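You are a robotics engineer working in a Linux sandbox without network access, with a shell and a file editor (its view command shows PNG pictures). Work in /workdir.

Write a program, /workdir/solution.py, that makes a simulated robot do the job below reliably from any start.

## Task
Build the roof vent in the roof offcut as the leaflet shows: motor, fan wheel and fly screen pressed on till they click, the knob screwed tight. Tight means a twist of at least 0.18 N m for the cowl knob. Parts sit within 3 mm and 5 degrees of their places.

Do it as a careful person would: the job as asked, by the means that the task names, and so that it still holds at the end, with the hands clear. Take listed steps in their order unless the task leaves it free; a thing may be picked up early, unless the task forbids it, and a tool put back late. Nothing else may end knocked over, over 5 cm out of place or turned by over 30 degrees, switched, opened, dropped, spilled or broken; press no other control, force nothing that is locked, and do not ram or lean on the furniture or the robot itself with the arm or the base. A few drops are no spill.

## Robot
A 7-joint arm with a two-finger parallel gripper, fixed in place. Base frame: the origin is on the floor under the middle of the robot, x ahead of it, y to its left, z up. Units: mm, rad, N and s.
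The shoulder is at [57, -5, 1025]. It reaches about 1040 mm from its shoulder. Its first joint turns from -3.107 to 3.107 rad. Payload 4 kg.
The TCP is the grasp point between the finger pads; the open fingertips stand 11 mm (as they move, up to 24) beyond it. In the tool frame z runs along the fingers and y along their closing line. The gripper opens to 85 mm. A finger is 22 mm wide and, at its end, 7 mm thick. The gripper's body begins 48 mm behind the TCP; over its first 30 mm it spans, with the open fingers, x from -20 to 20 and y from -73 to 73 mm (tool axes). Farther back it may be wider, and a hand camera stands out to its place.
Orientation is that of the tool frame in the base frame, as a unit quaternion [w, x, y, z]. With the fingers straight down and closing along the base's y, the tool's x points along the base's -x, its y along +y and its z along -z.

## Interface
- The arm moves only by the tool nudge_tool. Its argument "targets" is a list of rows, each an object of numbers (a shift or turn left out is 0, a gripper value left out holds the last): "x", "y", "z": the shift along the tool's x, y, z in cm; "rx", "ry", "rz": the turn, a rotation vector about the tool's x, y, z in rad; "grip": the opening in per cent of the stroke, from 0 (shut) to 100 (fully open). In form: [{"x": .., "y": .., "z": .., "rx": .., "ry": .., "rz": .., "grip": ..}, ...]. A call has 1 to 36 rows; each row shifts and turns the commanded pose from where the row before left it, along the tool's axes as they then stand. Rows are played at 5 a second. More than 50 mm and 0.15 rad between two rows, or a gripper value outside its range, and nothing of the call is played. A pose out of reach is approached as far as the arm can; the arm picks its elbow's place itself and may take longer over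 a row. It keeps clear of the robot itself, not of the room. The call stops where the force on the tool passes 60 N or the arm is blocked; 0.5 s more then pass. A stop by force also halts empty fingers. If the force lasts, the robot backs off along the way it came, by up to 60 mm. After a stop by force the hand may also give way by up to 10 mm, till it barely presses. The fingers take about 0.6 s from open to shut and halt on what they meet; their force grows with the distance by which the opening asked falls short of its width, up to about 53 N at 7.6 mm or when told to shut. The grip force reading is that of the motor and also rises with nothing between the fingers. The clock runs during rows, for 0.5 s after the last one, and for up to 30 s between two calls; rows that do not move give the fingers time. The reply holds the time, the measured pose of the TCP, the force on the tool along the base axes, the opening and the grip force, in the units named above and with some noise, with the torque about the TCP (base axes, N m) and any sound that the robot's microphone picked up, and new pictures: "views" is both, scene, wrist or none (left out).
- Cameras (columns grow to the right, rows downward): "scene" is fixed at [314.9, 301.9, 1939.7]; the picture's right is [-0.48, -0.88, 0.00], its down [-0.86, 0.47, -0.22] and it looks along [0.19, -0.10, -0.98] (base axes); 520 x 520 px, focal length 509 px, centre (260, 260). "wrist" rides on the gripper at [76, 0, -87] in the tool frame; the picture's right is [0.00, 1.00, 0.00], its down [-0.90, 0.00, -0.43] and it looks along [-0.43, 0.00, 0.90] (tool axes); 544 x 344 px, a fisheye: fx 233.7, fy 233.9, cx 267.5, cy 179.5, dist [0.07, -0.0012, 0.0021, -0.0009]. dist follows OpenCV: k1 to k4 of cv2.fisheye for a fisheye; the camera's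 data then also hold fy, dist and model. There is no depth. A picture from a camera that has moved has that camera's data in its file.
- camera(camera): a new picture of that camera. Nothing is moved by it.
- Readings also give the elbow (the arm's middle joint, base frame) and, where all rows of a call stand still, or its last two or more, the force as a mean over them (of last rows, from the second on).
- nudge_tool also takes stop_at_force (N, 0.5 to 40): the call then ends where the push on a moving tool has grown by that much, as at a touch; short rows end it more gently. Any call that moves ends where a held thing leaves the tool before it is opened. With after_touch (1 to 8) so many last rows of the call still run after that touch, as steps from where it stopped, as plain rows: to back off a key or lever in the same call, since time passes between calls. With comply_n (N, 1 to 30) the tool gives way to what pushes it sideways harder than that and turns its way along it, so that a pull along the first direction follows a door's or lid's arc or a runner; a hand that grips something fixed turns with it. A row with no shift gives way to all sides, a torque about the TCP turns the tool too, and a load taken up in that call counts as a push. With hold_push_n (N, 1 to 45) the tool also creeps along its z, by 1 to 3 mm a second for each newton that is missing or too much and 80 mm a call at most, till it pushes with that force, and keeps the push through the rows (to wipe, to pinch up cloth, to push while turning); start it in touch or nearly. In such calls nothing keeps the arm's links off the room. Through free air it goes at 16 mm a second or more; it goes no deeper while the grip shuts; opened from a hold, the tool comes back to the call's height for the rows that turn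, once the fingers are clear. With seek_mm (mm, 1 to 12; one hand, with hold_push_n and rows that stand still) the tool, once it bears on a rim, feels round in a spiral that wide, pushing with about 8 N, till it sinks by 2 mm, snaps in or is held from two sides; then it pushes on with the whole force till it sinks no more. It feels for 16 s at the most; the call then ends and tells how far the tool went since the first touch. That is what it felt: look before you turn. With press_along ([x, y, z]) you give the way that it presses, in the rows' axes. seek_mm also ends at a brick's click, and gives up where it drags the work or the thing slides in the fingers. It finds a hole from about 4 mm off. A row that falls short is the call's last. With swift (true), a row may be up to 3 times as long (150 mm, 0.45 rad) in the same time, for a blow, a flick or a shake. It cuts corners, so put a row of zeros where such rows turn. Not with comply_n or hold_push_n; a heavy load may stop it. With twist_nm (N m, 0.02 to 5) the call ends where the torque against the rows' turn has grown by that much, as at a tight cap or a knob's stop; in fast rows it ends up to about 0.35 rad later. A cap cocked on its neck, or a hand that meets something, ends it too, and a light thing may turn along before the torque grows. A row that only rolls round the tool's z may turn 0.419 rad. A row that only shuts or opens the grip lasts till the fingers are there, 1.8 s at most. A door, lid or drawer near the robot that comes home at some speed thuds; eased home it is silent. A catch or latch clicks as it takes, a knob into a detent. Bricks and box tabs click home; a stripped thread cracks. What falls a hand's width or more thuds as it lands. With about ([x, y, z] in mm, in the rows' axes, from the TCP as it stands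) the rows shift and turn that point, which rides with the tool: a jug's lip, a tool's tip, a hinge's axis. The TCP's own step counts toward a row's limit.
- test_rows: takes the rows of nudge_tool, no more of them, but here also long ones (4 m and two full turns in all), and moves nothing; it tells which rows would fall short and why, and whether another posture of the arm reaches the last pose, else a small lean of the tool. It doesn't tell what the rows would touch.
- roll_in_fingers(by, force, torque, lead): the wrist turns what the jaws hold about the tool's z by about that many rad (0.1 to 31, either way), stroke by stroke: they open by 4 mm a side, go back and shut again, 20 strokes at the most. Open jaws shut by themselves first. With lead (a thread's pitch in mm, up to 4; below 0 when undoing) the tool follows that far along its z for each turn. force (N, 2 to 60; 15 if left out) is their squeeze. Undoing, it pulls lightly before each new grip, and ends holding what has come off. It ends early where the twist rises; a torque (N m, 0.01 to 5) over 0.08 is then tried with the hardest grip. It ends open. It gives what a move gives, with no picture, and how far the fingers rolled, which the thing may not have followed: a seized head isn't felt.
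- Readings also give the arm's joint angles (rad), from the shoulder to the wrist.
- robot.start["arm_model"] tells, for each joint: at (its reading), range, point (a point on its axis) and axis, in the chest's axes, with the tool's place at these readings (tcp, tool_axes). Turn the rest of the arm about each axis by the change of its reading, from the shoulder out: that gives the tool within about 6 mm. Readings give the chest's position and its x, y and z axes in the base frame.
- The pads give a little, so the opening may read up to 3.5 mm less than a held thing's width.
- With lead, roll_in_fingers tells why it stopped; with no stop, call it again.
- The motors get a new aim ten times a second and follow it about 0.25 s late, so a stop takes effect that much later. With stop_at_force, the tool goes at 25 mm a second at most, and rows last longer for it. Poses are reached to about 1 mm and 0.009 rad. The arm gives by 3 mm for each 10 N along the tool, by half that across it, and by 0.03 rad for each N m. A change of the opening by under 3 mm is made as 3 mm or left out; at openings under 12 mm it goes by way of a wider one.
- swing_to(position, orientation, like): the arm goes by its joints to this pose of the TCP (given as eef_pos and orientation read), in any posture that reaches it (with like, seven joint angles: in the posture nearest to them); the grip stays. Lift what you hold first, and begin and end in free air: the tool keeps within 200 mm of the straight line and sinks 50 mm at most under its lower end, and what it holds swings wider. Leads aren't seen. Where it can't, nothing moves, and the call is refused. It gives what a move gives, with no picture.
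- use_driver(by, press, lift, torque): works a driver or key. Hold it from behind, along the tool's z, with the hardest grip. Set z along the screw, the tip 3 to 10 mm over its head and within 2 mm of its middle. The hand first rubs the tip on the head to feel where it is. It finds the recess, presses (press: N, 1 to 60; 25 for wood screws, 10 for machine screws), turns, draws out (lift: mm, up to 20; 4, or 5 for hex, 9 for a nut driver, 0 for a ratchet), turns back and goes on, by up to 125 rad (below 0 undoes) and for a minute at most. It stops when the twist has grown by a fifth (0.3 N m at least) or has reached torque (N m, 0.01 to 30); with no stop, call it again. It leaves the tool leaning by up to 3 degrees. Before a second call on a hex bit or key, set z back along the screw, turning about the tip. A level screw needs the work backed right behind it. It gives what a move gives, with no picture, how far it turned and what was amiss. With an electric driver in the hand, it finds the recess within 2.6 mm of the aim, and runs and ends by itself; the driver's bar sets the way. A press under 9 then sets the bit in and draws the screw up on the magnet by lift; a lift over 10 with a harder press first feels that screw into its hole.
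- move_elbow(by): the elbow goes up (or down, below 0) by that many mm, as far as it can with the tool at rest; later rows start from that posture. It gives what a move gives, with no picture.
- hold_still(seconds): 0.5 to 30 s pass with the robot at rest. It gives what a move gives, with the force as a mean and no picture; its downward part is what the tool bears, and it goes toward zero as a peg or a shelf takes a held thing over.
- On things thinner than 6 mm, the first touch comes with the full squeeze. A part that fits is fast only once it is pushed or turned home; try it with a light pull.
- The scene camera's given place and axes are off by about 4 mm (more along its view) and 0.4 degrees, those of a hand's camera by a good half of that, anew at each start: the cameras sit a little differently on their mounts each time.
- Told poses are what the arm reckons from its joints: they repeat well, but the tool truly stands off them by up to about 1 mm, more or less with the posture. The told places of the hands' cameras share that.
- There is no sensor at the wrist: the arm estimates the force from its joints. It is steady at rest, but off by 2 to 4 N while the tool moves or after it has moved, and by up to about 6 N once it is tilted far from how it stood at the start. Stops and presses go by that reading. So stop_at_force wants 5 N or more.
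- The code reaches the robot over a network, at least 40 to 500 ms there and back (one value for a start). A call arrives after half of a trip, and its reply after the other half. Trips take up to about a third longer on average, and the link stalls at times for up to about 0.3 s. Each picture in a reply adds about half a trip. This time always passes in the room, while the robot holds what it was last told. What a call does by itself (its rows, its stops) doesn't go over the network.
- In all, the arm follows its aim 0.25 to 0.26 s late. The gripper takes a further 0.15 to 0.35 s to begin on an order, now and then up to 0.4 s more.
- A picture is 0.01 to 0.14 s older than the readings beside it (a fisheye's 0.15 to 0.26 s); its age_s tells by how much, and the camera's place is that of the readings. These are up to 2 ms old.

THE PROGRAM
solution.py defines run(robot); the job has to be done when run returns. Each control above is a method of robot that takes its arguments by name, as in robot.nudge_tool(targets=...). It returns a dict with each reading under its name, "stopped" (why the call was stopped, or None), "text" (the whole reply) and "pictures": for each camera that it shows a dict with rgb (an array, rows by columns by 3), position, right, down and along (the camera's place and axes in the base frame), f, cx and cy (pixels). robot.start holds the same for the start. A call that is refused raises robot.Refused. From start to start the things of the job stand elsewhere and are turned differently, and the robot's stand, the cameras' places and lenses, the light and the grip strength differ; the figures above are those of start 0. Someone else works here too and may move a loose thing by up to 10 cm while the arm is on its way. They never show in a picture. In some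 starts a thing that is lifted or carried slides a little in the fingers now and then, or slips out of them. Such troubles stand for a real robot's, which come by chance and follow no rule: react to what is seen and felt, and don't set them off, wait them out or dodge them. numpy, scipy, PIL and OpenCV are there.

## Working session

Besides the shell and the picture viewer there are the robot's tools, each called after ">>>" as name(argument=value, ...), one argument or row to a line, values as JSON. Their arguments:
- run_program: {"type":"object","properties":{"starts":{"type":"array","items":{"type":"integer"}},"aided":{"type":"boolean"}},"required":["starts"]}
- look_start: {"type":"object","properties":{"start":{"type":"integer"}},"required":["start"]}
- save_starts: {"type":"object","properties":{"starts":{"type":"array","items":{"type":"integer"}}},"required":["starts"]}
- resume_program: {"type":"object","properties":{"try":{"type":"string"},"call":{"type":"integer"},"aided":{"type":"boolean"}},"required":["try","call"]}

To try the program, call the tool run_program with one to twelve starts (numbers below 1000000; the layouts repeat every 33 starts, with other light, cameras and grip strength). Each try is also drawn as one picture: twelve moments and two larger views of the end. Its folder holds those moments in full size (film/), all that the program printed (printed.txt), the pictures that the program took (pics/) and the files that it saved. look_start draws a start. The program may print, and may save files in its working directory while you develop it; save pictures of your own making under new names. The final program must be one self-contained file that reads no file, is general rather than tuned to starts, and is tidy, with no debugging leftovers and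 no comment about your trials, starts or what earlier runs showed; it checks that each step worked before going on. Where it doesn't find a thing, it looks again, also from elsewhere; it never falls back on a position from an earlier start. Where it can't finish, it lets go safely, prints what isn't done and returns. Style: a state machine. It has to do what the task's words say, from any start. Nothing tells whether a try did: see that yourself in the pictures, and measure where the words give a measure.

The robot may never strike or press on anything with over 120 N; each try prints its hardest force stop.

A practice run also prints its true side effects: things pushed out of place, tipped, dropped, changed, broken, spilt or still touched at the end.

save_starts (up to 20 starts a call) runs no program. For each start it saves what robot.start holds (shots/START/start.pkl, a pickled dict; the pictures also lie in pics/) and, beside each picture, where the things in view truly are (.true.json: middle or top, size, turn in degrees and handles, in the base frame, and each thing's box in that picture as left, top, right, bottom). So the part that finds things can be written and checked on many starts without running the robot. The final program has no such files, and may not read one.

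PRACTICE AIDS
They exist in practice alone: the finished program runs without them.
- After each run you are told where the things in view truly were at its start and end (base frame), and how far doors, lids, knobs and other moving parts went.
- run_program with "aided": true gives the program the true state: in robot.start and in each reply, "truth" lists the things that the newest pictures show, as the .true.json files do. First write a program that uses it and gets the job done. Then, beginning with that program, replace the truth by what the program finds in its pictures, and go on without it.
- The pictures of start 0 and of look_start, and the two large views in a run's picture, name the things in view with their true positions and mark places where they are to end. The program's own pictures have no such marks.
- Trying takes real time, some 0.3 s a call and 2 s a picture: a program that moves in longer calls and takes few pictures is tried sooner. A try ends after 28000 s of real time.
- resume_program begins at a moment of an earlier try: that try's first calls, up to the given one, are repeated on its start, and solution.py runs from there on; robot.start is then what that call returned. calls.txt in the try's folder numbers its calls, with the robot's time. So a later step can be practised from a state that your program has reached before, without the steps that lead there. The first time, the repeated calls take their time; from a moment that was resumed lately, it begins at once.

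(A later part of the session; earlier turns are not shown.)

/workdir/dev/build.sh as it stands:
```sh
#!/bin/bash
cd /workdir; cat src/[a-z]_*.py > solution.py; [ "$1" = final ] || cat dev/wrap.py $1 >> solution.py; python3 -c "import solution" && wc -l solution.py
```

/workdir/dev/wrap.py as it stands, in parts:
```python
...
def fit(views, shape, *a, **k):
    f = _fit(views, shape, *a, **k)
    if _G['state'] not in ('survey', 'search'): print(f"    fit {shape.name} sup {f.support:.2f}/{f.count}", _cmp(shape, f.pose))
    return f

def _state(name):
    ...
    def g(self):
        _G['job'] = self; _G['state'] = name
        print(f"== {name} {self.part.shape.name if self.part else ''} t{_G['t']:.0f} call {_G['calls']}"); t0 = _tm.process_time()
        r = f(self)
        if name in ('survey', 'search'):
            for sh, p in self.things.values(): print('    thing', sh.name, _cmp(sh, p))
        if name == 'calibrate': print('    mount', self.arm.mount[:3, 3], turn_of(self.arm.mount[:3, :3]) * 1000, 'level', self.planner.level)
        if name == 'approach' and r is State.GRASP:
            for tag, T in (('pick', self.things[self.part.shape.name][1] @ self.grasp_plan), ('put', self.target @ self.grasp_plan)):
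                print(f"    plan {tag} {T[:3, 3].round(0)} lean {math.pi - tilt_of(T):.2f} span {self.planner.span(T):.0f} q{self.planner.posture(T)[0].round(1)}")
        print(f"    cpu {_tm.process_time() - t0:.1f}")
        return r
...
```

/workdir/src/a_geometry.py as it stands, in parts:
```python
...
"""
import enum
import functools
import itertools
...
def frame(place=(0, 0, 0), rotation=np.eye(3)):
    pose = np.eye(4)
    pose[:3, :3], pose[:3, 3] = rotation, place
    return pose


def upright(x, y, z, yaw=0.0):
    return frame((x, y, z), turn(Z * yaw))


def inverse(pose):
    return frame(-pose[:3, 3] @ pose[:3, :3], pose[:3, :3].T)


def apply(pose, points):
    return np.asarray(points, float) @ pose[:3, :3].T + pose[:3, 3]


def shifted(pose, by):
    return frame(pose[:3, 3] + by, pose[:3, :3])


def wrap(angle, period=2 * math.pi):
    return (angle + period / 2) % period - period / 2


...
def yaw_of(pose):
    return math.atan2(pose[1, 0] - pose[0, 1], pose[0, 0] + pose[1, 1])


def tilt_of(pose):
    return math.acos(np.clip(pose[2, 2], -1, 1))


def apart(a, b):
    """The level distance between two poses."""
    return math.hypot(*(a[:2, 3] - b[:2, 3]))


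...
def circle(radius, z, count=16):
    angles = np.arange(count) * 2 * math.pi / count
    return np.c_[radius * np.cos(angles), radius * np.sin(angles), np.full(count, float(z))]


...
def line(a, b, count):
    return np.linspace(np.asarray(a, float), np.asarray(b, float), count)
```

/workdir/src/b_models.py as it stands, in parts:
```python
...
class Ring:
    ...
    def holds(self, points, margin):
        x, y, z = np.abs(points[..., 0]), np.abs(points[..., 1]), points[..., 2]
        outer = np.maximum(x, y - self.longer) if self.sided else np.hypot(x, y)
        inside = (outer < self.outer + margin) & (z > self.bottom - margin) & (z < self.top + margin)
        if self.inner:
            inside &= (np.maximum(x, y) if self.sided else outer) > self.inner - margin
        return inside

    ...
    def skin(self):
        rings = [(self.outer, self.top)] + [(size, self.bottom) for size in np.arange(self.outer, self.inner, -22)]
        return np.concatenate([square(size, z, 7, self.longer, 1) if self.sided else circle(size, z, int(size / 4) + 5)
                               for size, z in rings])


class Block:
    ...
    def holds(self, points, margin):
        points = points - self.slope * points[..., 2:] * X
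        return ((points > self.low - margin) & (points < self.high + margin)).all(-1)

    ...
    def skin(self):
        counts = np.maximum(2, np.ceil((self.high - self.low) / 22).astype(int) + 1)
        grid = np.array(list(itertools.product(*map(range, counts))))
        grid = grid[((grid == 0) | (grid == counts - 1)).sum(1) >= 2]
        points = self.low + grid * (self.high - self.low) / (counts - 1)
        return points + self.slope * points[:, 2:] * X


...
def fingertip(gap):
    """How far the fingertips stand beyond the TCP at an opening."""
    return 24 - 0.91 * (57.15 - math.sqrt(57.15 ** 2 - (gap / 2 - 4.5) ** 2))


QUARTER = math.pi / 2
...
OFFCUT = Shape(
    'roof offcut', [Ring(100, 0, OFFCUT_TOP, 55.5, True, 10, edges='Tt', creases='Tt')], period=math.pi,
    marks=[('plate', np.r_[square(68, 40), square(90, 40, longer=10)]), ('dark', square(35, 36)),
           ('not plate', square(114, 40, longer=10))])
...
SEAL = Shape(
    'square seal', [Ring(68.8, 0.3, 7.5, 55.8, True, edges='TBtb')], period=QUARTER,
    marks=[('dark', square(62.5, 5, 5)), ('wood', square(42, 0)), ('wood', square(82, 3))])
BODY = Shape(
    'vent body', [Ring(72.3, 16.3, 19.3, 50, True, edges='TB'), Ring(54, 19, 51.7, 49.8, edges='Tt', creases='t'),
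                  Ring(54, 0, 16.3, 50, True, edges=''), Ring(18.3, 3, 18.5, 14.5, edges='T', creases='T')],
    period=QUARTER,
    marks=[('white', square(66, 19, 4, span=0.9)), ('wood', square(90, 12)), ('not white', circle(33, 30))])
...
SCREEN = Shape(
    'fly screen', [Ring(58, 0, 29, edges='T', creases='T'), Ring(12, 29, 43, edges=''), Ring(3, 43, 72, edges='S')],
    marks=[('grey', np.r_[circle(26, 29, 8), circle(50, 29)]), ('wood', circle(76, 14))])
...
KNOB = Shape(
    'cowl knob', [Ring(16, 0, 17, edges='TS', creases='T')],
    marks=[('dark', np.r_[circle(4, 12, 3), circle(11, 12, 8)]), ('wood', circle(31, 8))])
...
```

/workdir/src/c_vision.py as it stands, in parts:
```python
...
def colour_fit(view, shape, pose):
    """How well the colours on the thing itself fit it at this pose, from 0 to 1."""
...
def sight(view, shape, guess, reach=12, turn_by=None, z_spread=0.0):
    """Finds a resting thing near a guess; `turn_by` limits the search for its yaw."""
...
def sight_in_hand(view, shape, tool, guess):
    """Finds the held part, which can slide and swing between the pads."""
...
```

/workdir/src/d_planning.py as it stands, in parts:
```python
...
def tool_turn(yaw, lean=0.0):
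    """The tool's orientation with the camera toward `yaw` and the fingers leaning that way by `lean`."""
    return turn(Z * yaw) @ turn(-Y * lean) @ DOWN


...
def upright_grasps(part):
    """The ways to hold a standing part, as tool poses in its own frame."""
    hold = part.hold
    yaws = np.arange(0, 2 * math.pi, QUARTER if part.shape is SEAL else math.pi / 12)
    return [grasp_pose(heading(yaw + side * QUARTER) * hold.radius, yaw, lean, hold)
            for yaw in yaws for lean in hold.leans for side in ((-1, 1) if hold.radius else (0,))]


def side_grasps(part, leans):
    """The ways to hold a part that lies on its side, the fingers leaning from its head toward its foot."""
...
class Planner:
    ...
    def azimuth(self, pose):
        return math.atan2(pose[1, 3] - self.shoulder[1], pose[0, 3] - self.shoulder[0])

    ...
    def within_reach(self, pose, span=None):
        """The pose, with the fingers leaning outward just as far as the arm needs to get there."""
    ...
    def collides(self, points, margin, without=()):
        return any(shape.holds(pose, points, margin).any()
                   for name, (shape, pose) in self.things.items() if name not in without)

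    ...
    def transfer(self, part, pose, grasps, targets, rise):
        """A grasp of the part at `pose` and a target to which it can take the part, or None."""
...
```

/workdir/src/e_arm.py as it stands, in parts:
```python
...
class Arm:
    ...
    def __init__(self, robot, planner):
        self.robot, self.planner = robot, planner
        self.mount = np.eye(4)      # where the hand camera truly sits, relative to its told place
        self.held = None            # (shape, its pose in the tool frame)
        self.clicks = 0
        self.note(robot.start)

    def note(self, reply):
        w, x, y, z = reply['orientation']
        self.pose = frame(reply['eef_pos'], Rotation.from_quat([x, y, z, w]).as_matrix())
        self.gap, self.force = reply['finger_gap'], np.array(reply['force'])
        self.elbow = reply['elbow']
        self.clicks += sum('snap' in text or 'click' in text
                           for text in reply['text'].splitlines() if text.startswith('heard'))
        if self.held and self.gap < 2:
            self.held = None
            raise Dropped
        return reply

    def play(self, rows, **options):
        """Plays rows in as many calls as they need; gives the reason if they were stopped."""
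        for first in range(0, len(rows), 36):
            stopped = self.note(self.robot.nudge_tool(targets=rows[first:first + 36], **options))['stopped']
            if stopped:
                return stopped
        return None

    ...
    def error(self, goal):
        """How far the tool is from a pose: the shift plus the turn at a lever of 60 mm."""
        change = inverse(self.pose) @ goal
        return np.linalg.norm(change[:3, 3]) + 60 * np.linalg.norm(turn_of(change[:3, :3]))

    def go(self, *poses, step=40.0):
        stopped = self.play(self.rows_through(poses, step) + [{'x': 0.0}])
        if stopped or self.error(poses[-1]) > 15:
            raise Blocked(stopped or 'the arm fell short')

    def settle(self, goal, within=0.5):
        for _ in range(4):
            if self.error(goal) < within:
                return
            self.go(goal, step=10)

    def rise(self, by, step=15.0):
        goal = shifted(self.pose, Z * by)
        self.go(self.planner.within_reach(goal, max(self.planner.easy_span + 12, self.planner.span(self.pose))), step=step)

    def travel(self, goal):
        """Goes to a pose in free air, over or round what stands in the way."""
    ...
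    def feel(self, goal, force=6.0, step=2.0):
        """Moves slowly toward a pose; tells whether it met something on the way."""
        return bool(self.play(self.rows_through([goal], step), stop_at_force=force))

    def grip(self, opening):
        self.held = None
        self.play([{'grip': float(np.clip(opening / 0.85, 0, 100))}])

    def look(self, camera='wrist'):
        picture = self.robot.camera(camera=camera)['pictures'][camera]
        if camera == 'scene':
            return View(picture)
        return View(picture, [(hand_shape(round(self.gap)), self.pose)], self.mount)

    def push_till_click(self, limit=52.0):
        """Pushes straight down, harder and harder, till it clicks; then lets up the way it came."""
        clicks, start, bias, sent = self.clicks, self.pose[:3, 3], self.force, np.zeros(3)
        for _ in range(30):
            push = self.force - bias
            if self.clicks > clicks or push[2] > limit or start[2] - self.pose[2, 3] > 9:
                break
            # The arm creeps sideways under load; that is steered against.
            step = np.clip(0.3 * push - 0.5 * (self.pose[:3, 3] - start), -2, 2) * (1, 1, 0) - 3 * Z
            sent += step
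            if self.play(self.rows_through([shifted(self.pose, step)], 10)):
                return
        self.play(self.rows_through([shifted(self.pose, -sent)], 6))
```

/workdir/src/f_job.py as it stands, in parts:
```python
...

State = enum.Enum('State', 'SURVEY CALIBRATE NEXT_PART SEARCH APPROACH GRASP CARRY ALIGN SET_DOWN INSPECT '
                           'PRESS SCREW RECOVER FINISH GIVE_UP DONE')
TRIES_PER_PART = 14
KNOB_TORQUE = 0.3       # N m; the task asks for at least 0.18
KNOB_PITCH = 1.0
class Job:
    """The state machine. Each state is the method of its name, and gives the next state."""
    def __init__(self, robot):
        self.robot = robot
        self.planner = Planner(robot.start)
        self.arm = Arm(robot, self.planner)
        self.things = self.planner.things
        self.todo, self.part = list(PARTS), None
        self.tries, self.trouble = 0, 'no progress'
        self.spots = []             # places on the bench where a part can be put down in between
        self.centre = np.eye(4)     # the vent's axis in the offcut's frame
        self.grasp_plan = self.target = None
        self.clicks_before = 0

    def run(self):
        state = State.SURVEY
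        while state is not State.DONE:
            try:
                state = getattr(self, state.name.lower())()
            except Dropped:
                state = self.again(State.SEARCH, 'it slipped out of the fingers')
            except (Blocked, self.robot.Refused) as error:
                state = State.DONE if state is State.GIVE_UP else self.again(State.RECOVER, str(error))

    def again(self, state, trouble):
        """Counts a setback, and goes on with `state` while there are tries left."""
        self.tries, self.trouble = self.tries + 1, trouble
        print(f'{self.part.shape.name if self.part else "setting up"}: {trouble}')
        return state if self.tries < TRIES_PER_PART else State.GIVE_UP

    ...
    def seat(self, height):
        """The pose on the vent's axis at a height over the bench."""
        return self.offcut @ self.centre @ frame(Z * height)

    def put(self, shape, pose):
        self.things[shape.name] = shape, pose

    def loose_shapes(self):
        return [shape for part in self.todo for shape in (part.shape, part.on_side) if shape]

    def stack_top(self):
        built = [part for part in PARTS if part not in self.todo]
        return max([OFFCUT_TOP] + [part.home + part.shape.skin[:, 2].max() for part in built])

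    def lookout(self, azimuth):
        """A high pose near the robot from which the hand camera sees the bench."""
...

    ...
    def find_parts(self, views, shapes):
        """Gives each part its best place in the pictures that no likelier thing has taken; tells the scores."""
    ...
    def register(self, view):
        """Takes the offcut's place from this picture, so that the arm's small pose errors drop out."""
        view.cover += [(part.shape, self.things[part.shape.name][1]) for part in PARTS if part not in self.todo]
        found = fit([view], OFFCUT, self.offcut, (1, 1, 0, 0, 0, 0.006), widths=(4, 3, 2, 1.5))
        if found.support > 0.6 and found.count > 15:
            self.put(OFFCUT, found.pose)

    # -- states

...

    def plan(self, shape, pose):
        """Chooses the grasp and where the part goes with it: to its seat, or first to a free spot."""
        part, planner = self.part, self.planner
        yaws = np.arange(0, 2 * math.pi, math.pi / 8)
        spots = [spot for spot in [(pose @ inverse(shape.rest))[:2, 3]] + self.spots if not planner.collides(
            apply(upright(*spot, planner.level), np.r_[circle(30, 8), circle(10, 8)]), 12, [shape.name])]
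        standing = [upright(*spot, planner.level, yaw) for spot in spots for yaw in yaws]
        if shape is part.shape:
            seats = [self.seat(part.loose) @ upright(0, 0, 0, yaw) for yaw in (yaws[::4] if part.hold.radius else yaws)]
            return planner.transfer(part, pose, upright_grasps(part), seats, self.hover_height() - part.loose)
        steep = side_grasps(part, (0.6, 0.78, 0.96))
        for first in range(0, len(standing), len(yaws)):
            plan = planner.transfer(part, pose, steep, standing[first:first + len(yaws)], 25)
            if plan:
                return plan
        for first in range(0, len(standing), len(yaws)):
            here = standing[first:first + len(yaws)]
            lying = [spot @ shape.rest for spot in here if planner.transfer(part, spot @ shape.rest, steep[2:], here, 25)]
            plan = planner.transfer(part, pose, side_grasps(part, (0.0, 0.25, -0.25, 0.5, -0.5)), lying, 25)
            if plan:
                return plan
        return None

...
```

```bash
cd /workdir; python3 - <<'E'
import re
def sub(path, a, b, n=1):
    s=open(path).read(); assert s.count(a)>=1,(path,a); open(path,'w').write(s.replace(a,b,n))
A='src/e_arm.py'; J='src/f_job.py'
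sub(A,"""        self.held = None            # (shape, its pose in the tool frame)
""","""        self.held = None            # (shape, its pose in the tool frame)
        self.held_gap = 0.0
""")
sub(A,"""        if self.held and self.gap < 2:
            self.held = None
            raise Dropped
""","""        if self.held and (self.gap < self.held_gap / 2 or 'left the tool' in (reply['stopped'] or '')):
            raise Dropped
""")
sub(A,"""    def settle(self, goal, within=0.5):
        for _ in range(4):
""","""    def hold(self, shape, pose):
        self.held, self.held_gap = (shape, inverse(self.pose) @ pose), self.gap

    def settle(self, goal, within=0.9):
        for _ in range(2):
""")
sub(J,"""State = enum.Enum('State', 'SURVEY CALIBRATE NEXT_PART SEARCH APPROACH GRASP CARRY ALIGN SET_DOWN INSPECT '
                           'PRESS SCREW RECOVER FINISH GIVE_UP DONE')""","""State = enum.Enum('State', 'SURVEY CALIBRATE NEXT_PART SEARCH APPROACH REACH GRASP CARRY ALIGN SET_DOWN PRESS SCREW '
                           'INSPECT PUT_ASIDE SLIPPED RECOVER FINISH GIVE_UP DONE')""")
sub(J,"""            except Dropped:
                state = self.again(State.SEARCH, 'it slipped out of the fingers')
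            except (Blocked, self.robot.Refused) as error:
                state = State.DONE if state is State.GIVE_UP else self.again(State.RECOVER, str(error))
""","""            except Dropped:
                state = self.again(State.SLIPPED, 'it slipped out of the fingers')
            except (Blocked, self.robot.Refused) as error:
                state = State.DONE if state is State.GIVE_UP else self.again(State.RECOVER, str(error))
        names = ', '.join(part.shape.name for part in self.todo)
        print(f'Not done ({self.trouble}): {names}.' if self.todo else 'The vent is built.')
""")
sub(J,"""        self.put(OFFCUT, found.pose)
        self.planner.level = found.pose[2, 3]
        corners""","""        for shape, pose in list(self.things.values()):
            self.put(shape, shifted(pose, Z * (found.pose[2, 3] - self.planner.level)))
        self.put(OFFCUT, found.pose)
        self.planner.level = found.pose[2, 3]
        corners""")
s=open(J).read()
i=s.index("    def plan(self, shape, pose):"); 
s=s[:i]+'''    def free_spots(self, shape, near):
        """The places on the bench with room for a part, the nearest first."""
        radius = max(np.abs(shape.skin[:, :2]).max(), 30)
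        outline = np.concatenate([circle(radius * share, 8) for share in (1.0, 0.65, 0.3)])
        return [spot for spot in sorted(self.spots, key=lambda spot: math.dist(spot, near[:2, 3]))
                if not self.planner.collides(outline + (*spot, self.planner.level), 12, [shape.name])]

    def plan(self, shape, pose):
        """Chooses the grasp and where the part goes with it: to its seat, or first to a free spot."""
        part, planner = self.part, self.planner
        yaws = np.arange(0, 2 * math.pi, math.pi / 8)
        if shape is part.shape:
            seats = [self.seat(part.loose) @ upright(0, 0, 0, yaw) for yaw in (yaws[::4] if part.hold.radius else yaws)]
            return planner.transfer(part, pose, upright_grasps(part), seats, self.hover_height() - part.loose)
        spots = [[upright(*spot, planner.level, yaw) for yaw in yaws] for spot in self.free_spots(shape, pose)]
        steep = side_grasps(part, (0.6, 0.78, 0.96))
        for standing in spots:
            plan = planner.transfer(part, pose, steep, standing, 25)
            if plan:
                return plan
        for standing in spots:
            lying = [spot @ shape.rest for spot in standing
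                     if planner.transfer(part, spot @ shape.rest, steep[2:], standing, 25)]
            plan = planner.transfer(part, pose, side_grasps(part, (0.0, 0.25, -0.25, 0.5, -0.5)), lying, 25)
            if plan:
                return plan
        return None

    def hover_height(self):
        return self.stack_top() + 10

    def on_offcut(self, pose):
        return OFFCUT.holds(self.offcut, [np.r_[pose[:2, 3], self.planner.level + 20]], 0)[0] or apart(pose, self.offcut) < 80

    def view_pose(self, shape, pose, tool, above):
        """The tool's pose for a look at a part, with the fingertips that far above its top."""
        top = apply(pose, shape.skin)[:, 2].max()
        return self.planner.within_reach(shifted(tool, Z * (top + above + 24 - tool[2, 3])), self.planner.easy_span + 8)

    def approach(self):
        """Goes over the part, finds it exactly and plans how to take it."""
        shape, pose = self.things[self.part.shape.name]
        middle = (pose @ inverse(shape.rest))[:3, 3]
        self.arm.grip(self.part.hold.opening)
        self.arm.travel(self.view_pose(shape, pose, frame(middle, tool_turn(self.planner.azimuth(pose))), 55))
        view = self.arm.look()
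        found = sight(view, shape, pose, 16)
        if found.support < 0.55 or colour_fit(view, shape, found.pose) < 0.3:
            shapes = [other for other in self.loose_shapes() if other.name == shape.name]
            seen = self.find_parts([view], shapes).get(shape.name, 0) > 0.45
            return self.again(State.APPROACH if seen else State.SEARCH, 'it is not where it was')
        self.put(shape, found.pose)
        if not self.on_offcut(found.pose):
            self.spots.append((found.pose @ inverse(shape.rest))[:2, 3])
        plan = self.plan(shape, found.pose)
        if plan is None:
            return self.again(State.SEARCH, 'no grasp has room and is in reach')
        self.grasp_plan, self.target = plan
        return State.REACH

    def still_there(self):
        """Looks at the part from close by and updates its pose; tells whether it is where it was."""
        shape, pose = self.things[self.part.shape.name]
        found = sight(self.arm.look(), shape, pose, 4, 0.05)
        if found.support < 0.5 or apart(found.pose, pose) > 4:
            return False
        self.put(shape, found.pose)
        return True

    def grasp_tool(self):
        return self.things[self.part.shape.name][1] @ self.grasp_plan

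    def reach(self):
        """Takes the open fingers down round the part."""
        arm = self.arm
        arm.travel(self.view_pose(*self.things[self.part.shape.name], self.grasp_tool(), 10))
        if not self.still_there():
            return self.again(State.APPROACH, 'it has been moved')
        tool = self.grasp_tool()
        arm.go(frame(np.r_[tool[:2, 3], min(arm.pose[2, 3] - 3, tool[2, 3] + 45)], tool[:3, :3]), step=10)
        if arm.feel(shifted(tool, Z * 1.5), 9, 5) and arm.pose[2, 3] > tool[2, 3] + 4:
            return self.again(State.RECOVER, 'the fingers met something')
        return State.GRASP if self.still_there() else self.again(State.RECOVER, 'it has been moved')

    def grasp(self):
        """Grips the part and lifts it a little."""
        arm = self.arm
        arm.settle(self.grasp_tool())
        arm.grip(0)
        if abs(arm.gap - self.part.hold.width) > 4:
            return self.again(State.RECOVER, 'the grip missed')
        arm.hold(*self.things[self.part.shape.name])
        arm.rise(20, 7)
        return State.CARRY if self.check_hold(arm.look()) else self.again(State.PUT_ASIDE, 'it sits badly in the fingers')

    def check_hold(self, view):
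        """Updates the part's pose in the fingers; tells whether it was seen there."""
        shape, in_hand = self.arm.held
        found = sight_in_hand(view, shape, self.arm.pose, self.arm.pose @ in_hand)
        if found.support > 0.45:
            self.arm.held = shape, inverse(self.arm.pose) @ found.pose
        self.put(shape, self.arm.pose @ self.arm.held[1])
        return found.support > 0.45

    def tool_for(self, pose):
        return pose @ inverse(self.arm.held[1])

    def carry_to(self, pose):
        self.arm.travel(self.planner.within_reach(self.tool_for(pose), self.planner.easy_span + 15))

    def carry(self):
        """Takes the part over its seat, or sets it on the bench as planned."""
        arm, part = self.arm, self.part
        if self.on_offcut(self.target):
            self.carry_to(shifted(self.target, Z * (self.hover_height() - part.loose)))
            return State.ALIGN
        self.carry_to(shifted(self.target, Z * 20))
        if self.check_hold(arm.look()):
            arm.go(shifted(self.tool_for(self.target), Z * 10), step=10)
        arm.feel(shifted(self.tool_for(self.target), -Z * 6))
        self.put(arm.held[0] if tilt_of(self.target) > 1 else part.shape, self.target)
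        arm.grip(part.hold.opening)
        arm.rise(40)
        return State.APPROACH

    def align(self):
        """Brings the part just over its seat, looking at both till they stay in line."""
        arm, part = self.arm, self.part
        for step in range(4):
            view = arm.look()
            if not self.check_hold(view):
                return self.again(State.PUT_ASIDE, 'it sits badly in the fingers')
            now = arm.pose @ arm.held[1]
            view.cover.append((part.shape, now))
            self.register(view)
            yaw = yaw_of(inverse(self.offcut) @ now)
            self.target = self.seat(part.clear) @ upright(0, 0, 0, yaw - wrap(yaw, QUARTER) * bool(part.hold.radius))
            goal = shifted(self.tool_for(self.target), Z * 6)
            if step and arm.error(goal) < 2.5:
                break
            arm.go(shifted(goal, Z * max(3, arm.pose[2, 3] - goal[2, 3])), goal, step=10)
        arm.go(shifted(goal, -Z * 3))
        arm.settle(shifted(goal, -Z * 3))
        return State.SET_DOWN

    def set_down(self):
        """Lowers the part by feel till it bears, and lets go."""
        arm, part = self.arm, self.part
        shape, in_hand = arm.held

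        def too_high():
            return (arm.pose @ in_hand)[2, 3] - self.planner.level - part.loose

        for force in (6, 9):
            arm.feel(shifted(self.tool_for(self.target), Z * (part.loose - part.clear - 7)), force)
            if too_high() < 3:
                break
        if too_high() >= 3:
            arm.seek()
        if too_high() >= 3:
            arm.rise(part.clear + 8 - part.loose - too_high(), 5)
            return self.again(State.ALIGN, 'it did not go down onto its seat')
        self.put(shape, arm.pose @ in_hand)
        arm.grip(part.hold.width + 12)
        if shape is KNOB:
            return State.SCREW
        arm.rise(shape.skin[:, 2].max() - part.hold.low + 8)
        return State.PRESS if part.press and arm.clicks == self.clicks_before else State.INSPECT

    def press(self):
        """Pushes the part home with the fingertips."""
        arm, (opening, height) = self.arm, self.part.press
        rotation = arm.pose[:3, :3]
        lower_edge = -rotation[:, 0] * np.clip(rotation[2, 0] * 150, -11, 11)
        bearing = self.seat(self.part.loose + height)[:3, 3]
        tool = frame(bearing - rotation[:, 2] * fingertip(opening) - lower_edge, rotation)
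        arm.grip(opening)
        arm.go(shifted(tool, Z * (arm.pose[2, 3] - tool[2, 3])), shifted(tool, Z * 7), step=8)
        arm.settle(shifted(tool, Z * 6), 1.5)
        arm.feel(shifted(tool, -Z * 8))
        if arm.pose[2, 3] - tool[2, 3] < 4 and arm.clicks == self.clicks_before:
            arm.push_till_click()
        arm.rise(self.part.shape.skin[:, 2].max() - height + 10)
        return State.INSPECT

    def screw(self):
        """Turns the knob down its stud till the twist is reached."""
        arm, part = self.arm, self.part
        tips = self.seat(part.loose + part.hold.low)[:3, 3]
        tool = frame(tips + Z * fingertip(part.hold.width), tool_turn(self.planner.azimuth(self.offcut)))
        arm.settle(self.planner.within_reach(tool, self.planner.easy_span + 19))
        top, self.tight = arm.pose[2, 3], False
        for _ in range(4):
            reply = arm.note(self.robot.roll_in_fingers(by=16, force=20, torque=KNOB_TORQUE, lead=KNOB_PITCH))
            if reply['stopped']:
                self.tight = 'twist' in reply['stopped']
                break
        print('screwed', top - arm.pose[2, 3], self.tight)
        arm.grip(60)
        arm.rise(30)
        return State.INSPECT

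    def inspect(self):
        """Checks from above that the part sits in its place."""
        arm, part = self.arm, self.part
        shape, pose = self.things[part.shape.name]
        home = self.seat(part.home) @ upright(0, 0, 0, yaw_of(inverse(self.offcut) @ pose))
        arm.grip(60)
        arm.travel(self.view_pose(shape, home, frame(home[:3, 3], tool_turn(self.planner.azimuth(home))), 35))
        view = arm.look()
        guess = sight(view, shape, home, 4, 0.1).pose
        found = fit([view], shape, guess, (3, 3, 2, 0.05, 0.05, 0.05 * bool(shape.period)))
        self.put(shape, found.pose)
        view.cover.append((shape, found.pose))
        self.register(view)
        off = inverse(self.seat(part.home)) @ found.pose
        yaw = abs(wrap(yaw_of(off), QUARTER)) if part.hold.radius else 0
        placed = found.support > 0.45 and math.hypot(*off[:2, 3]) < (1.5 if shape is SEAL else 2.5) \\
            and abs(off[2, 3]) < 3 and tilt_of(off) < 0.05 and yaw < 0.03
        if not placed:
            return self.again(State.APPROACH, 'it is not in its place')
        if part.press and arm.clicks == self.clicks_before:
            return self.again(State.PRESS, 'it has not clicked')
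        if shape in (BODY, SCREEN):
            self.centre = self.centre @ frame(off[:3, 3] * (1, 1, 0))
        self.put(shape, home)
        self.todo.remove(part)
        return State.NEXT_PART

    def put_aside(self):
        """Sets the held part down on a free spot of the bench, however it hangs in the fingers."""
        arm = self.arm
        shape, in_hand = arm.held
        now = arm.pose @ in_hand
        spot = next(iter(self.free_spots(shape, now)), now[:2, 3])
        down = shifted(now, np.r_[spot - now[:2, 3], self.planner.level - apply(now, shape.skin)[:, 2].min()])
        self.carry_to(shifted(down, Z * 30))
        arm.feel(shifted(arm.pose, -Z * 55), 6, 4)
        self.put(shape, upright(*spot, self.planner.level, yaw_of(now @ inverse(shape.rest))) @ shape.rest)
        arm.grip(self.part.hold.opening)
        arm.rise(60)
        return State.APPROACH

    def slipped(self):
        """A part that is still caught by its tip is put aside; one that fell is looked for below the hand."""
        arm = self.arm
        shape, in_hand = arm.held
        now = arm.pose @ in_hand
        if arm.gap > 2:
            arm.hold(shape, shifted(now, -Z * (shape.skin[:, 2].max() - self.part.hold.low - 10)))
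            return State.PUT_ASIDE
        arm.held = None
        self.put(shape, upright(*now[:2, 3], self.planner.level, yaw_of(now @ inverse(shape.rest))) @ shape.rest)
        arm.rise(50)
        return State.APPROACH

    def recover(self):
        """Frees the hand after a setback."""
        arm = self.arm
        if self.part and not arm.held:
            arm.grip(self.part.hold.opening)
        arm.rise(40)
        if not self.part:
            return State.SURVEY
        return State.PUT_ASIDE if arm.held else State.APPROACH if self.part.shape.name in self.things else State.SEARCH

    def finish(self):
        self.arm.grip(85)
        self.arm.travel(self.lookout(self.planner.azimuth(self.offcut)))
        return State.DONE

    def give_up(self):
        """Lets go of what is held, on the bench, and takes the hand clear."""
        if self.arm.held:
            with contextlib.suppress(Dropped, Blocked):
                self.put_aside()
        self.arm.grip(max(self.arm.gap, 55))
        self.arm.rise(80)
        return State.DONE


def run(robot):
    Job(robot).run()
'''
open(J,'w').write(s)
sub(J,"self.clicks_before = 0\n","self.clicks_before, self.tight = 0, False\n")
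sub('src/a_geometry.py',"import enum\n","import contextlib\nimport enum\n")
sub(A,"    def push_till_click(",'''    def seek(self):
        """Feels round for the hole under a part that bears on its rim, then eases the push."""
        still, down = [{'x': 0.0}] * 5, (-self.pose[2, :3]).tolist()
        self.play(still, hold_push_n=10, seek_mm=4, press_along=down)
        self.play(still, hold_push_n=2, press_along=down)

    def push_till_click(''')
sub('dev/wrap.py',"r is State.GRASP","r is State.REACH")
E
dev/build.sh
```

```text
1400 solution.py
```

>>> run_program(
  starts=[0,3],
  aided=true,
)

```text
start 0: the program ran to its end; ended at 331 s after 205 calls; force stops 0; side effects: none; picture: runs/014_start0/film.png
truly, at the start (base frame, mm): square seal middle [538.0, 534.0, 854.0], turned -139.0 degrees; vent body middle [730.0, 446.0, 876.0], turned -4.0 degrees; vent cowl middle [700.0, -50.0, 870.0], turned -90.0 degrees; fan motor middle [500.0, 353.0, 864.0], turned -106.0 degrees; fan wheel middle [492.0, 48.0, 861.0], turned -179.0 degrees; fly screen middle [464.0, -100.0, 886.0], turned 158.0 degrees; cowl knob middle [670.0, -170.0, 859.0], turned 87.0 degrees
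truly, at the end (base frame, mm): square seal middle [665.0, 200.0, 894.0], turned 180.0 degrees; vent body middle [665.0, 199.0, 908.0], turned 0.0 degrees; vent cowl middle [700.0, -50.0, 870.0], turned -90.0 degrees; fan motor middle [665.0, 199.0, 908.0], turned 91.0 degrees; fan wheel middle [492.0, 48.0, 861.0], turned -179.0 degrees; fly screen middle [464.0, -100.0, 886.0], turned 158.0 degrees; cowl knob middle [670.0, -170.0, 859.0], turned 87.0 degrees
   [194] t318 nudge 1 g50  p[751.8, -279.8, 1285.5] F[-2.2, 0.1, 0.6] gap 50.4 q[2.6, -0.8, 2.0, 0.1, 1.0, 1.5, 0.4]  ['mean force: [-2.23, 0.12, 0.63]']
      [195] t319 nudge 21  p[752.7, -282.1, 1284.8] F[-3.4, 0.1, -0.5] gap 50.4 q[2.7, -0.8, 2.0, 0.0, 1.0, 1.6, 0.4]  ['out of reach, approached as far as the arm can: row 2 (row 2: joint 4 at its end (1 is at the shoulder); short by 15.0 mm and 0.052 rad)']
fan motor: the arm fell short
== recover fan motor t319 call 195
      [196] t320 nudge 1 g50  p[752.7, -281.4, 1284.9] F[-3.1, 0.2, -0.4] gap 50.4 q[2.7, -0.8, 2.0, 0.0, 1.0, 1.6, 0.4]  ['mean force: [-3.12, 0.19, -0.29]']
      [197] t321 nudge 4  p[752.8, -280.7, 1325.2] F[-2.6, 0.0, 0.1] gap 50.4 q[2.7, -0.8, 2.0, 0.1, 1.0, 1.5, 0.4]  
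    cpu 0.0
== approach fan motor t321 call 197
      [198] t322 nudge 1 g50  p[752.9, -280.7, 1325.1] F[-2.8, 0.1, 0.1] gap 50.4 q[2.7, -0.8, 2.0, 0.1, 1.0, 1.5, 0.4]  ['mean force: [-2.73, 0.0, 0.09]']
      [199] t323 nudge 22  p[753.4, -282.3, 1323.8] F[-3.0, -0.2, -0.1] gap 50.4 q[2.7, -0.8, 2.0, 0.0, 1.0, 1.5, 0.4]  ['out of reach, approached as far as the arm can: row 2 (row 2: joint 4 at its end (1 is at the shoulder); short by 15.0 mm and 0.052 rad)']
fan motor: the arm fell short
== recover fan motor t323 call 199
      [200] t324 nudge 1 g50  p[753.3, -282.3, 1324.3] F[-3.0, -0.1, 0.0] gap 50.4 q[2.7, -0.8, 2.0, 0.0, 1.0, 1.5, 0.4]  ['mean force: [-3.08, -0.17, -0.06]']
      [201] t325 nudge 4  p[753.4, -282.2, 1363.6] F[-2.7, 0.3, 0.9] gap 50.4 q[2.6, -0.7, 2.0, 0.2, 1.0, 1.4, 0.3]  
    cpu 0.0
== approach fan motor t325 call 201
      [202] t326 nudge 1 g50  p[753.4, -282.1, 1363.9] F[-2.7, 0.3, 0.9] gap 50.4 q[2.6, -0.7, 2.0, 0.2, 1.0, 1.4, 0.3]  ['mean force: [-2.7, 0.31, 0.94]']
      [203] t328 nudge 24  p[754.9, -283.7, 1363.4] F[-3.0, 0.3, 0.3] gap 50.4 q[2.7, -0.8, 2.1, 0.0, 1.0, 1.5, 0.4]  ['out of reach, approached as far as the arm can: row 2 (row 2: joint 4 at its end (1 is at the shoulder); short by 13.0 mm and 0.052 rad)']
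fan motor: the arm fell short
== give_up fan motor t328 call 203
      [204] t329 nudge 1 g55  p[754.9, -283.8, 1363.3] F[-3.0, 0.3, 0.5] gap 55.1 q[2.7, -0.8, 2.1, 0.0, 1.0, 1.5, 0.4]  ['mean force: [-3.12, 0.39, 0.46]']
      [205] t331 nudge 7  p[755.1, -283.6, 1443.2] F[-3.1, 0.4, 0.5] gap 55.1 q[2.6, -0.7, 2.0, 0.1, 1.0, 1.3, 0.4]  
    cpu 0.0
Not done (the arm fell short): fan motor, fan wheel, fly screen, vent cowl, cowl knob.
END t 331.0 calls 205 pictures 44

start 3: the program ran to its end; ended at 69 s after 57 calls; force stops 0; side effects: none; picture: runs/014_start3/film.png
truly, at the start (base frame, mm): square seal middle [548.0, 403.0, 854.0], turned -162.0 degrees; vent body middle [853.0, 505.0, 876.0], turned 125.0 degrees; vent cowl middle [739.0, -147.0, 870.0], turned -82.0 degrees; fan motor middle [690.0, 339.0, 864.0], turned -34.0 degrees; fan wheel middle [498.0, 167.0, 861.0], turned 112.0 degrees; fly screen middle [551.0, -111.0, 886.0], turned -87.0 degrees; cowl knob middle [497.0, -209.0, 859.0], turned 129.0 degrees
truly, at the end (base frame, mm): square seal middle [548.0, 403.0, 854.0], turned -162.0 degrees; vent body middle [853.0, 505.0, 876.0], turned 125.0 degrees; vent cowl middle [739.0, -147.0, 870.0], turned -82.0 degrees; fan motor middle [690.0, 339.0, 864.0], turned -34.0 degrees; fan wheel middle [498.0, 167.0, 861.0], turned 112.0 degrees; fly screen middle [551.0, -111.0, 886.0], turned -87.0 degrees; cowl knob middle [497.0, -209.0, 859.0], turned 129.0 degrees
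an force: [-1.34, 0.09, -1.74]']
      [42] t51 nudge 2  p[245.1, 284.9, 1224.5] F[0.6, -1.4, 0.1] gap 85.1 q[0.9, 0.1, -0.1, 1.2, 0.0, 1.9, 2.1]  
      REFUSED swing_to it found no way there; nothing moved
setting up: it found no way there; nothing moved
== recover  t51 call 43
      [44] t53 nudge 4  p[245.5, 285.0, 1265.1] F[-0.4, 0.1, -0.2] gap 85.1 q[0.9, 0.1, -0.1, 1.0, 0.0, 2.0, 2.1]  
    cpu 0.0
== survey  t53 call 44
      [45] t54 nudge 1 g85  p[245.5, 285.0, 1265.0] F[-0.5, 0.2, -0.2] gap 85.1 q[0.9, 0.1, -0.1, 1.0, 0.0, 2.0, 2.1]  ['mean force: [-0.44, 0.16, -0.19]']
      [46] t56 nudge 3  p[245.3, 285.4, 1224.6] F[0.1, 2.4, -0.4] gap 85.1 q[0.9, 0.1, -0.1, 1.2, 0.0, 1.9, 2.1]  
      REFUSED swing_to it found no way there; nothing moved
setting up: it found no way there; nothing moved
== recover  t56 call 47
      [48] t58 nudge 4  p[244.6, 285.8, 1265.2] F[0.1, 1.1, 0.0] gap 85.1 q[0.9, 0.1, -0.1, 1.0, 0.0, 2.0, 2.1]  
    cpu 0.0
== survey  t58 call 48
      [49] t59 nudge 1 g85  p[244.7, 285.7, 1265.1] F[0.2, 1.0, 0.0] gap 85.1 q[0.9, 0.1, -0.1, 1.0, 0.0, 2.0, 2.1]  ['mean force: [0.18, 1.03, -0.03]']
      [50] t61 nudge 3  p[244.9, 285.4, 1224.3] F[0.9, 1.2, 1.8] gap 85.1 q[0.9, 0.1, -0.1, 1.2, 0.0, 1.9, 2.1]  
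      REFUSED swing_to it found no way there; nothing moved
setting up: it found no way there; nothing moved
== recover  t61 call 51
      [52] t63 nudge 4  p[245.0, 285.3, 1264.9] F[1.5, -0.9, 1.4] gap 85.1 q[1.0, 0.1, 0.0, 1.0, -0.0, 2.0, 2.2]  
    cpu 0.0
== survey  t63 call 52
      [53] t64 nudge 1 g85  p[245.0, 285.3, 1264.8] F[1.5, -0.9, 1.5] gap 85.1 q[1.0, 0.1, 0.0, 1.0, -0.0, 2.0, 2.2]  ['mean force: [1.45, -0.84, 1.37]']
      [54] t66 nudge 2  p[245.4, 285.1, 1224.1] F[1.1, 1.3, 0.3] gap 85.1 q[1.0, 0.1, -0.0, 1.2, 0.0, 1.9, 2.2]  
      REFUSED swing_to it found no way there; nothing moved
setting up: it found no way there; nothing moved
== give_up  t66 call 55
      [56] t67 nudge 1 g85  p[245.4, 285.2, 1224.3] F[1.2, 1.3, 0.3] gap 85.1 q[1.0, 0.1, -0.0, 1.2, 0.0, 1.9, 2.2]  ['mean force: [1.13, 1.27, 0.31]']
      [57] t69 nudge 7  p[244.5, 285.0, 1278.2] F[0.5, 2.4, 0.3] gap 85.1 q[1.0, 0.1, -0.0, 0.9, 0.0, 2.1, 2.1]  ['out of reach, approached as far as the arm can: row 5 (row 5: joint 6 at its end (1 is at the shoulder); short by 13.0 mm and 0.0 rad)']
Not done (it found no way there; nothing moved): square seal, vent body, fan motor, fan wheel, fly screen, vent cowl, cowl knob.
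END t 69.2 calls 57 pictures 0
```

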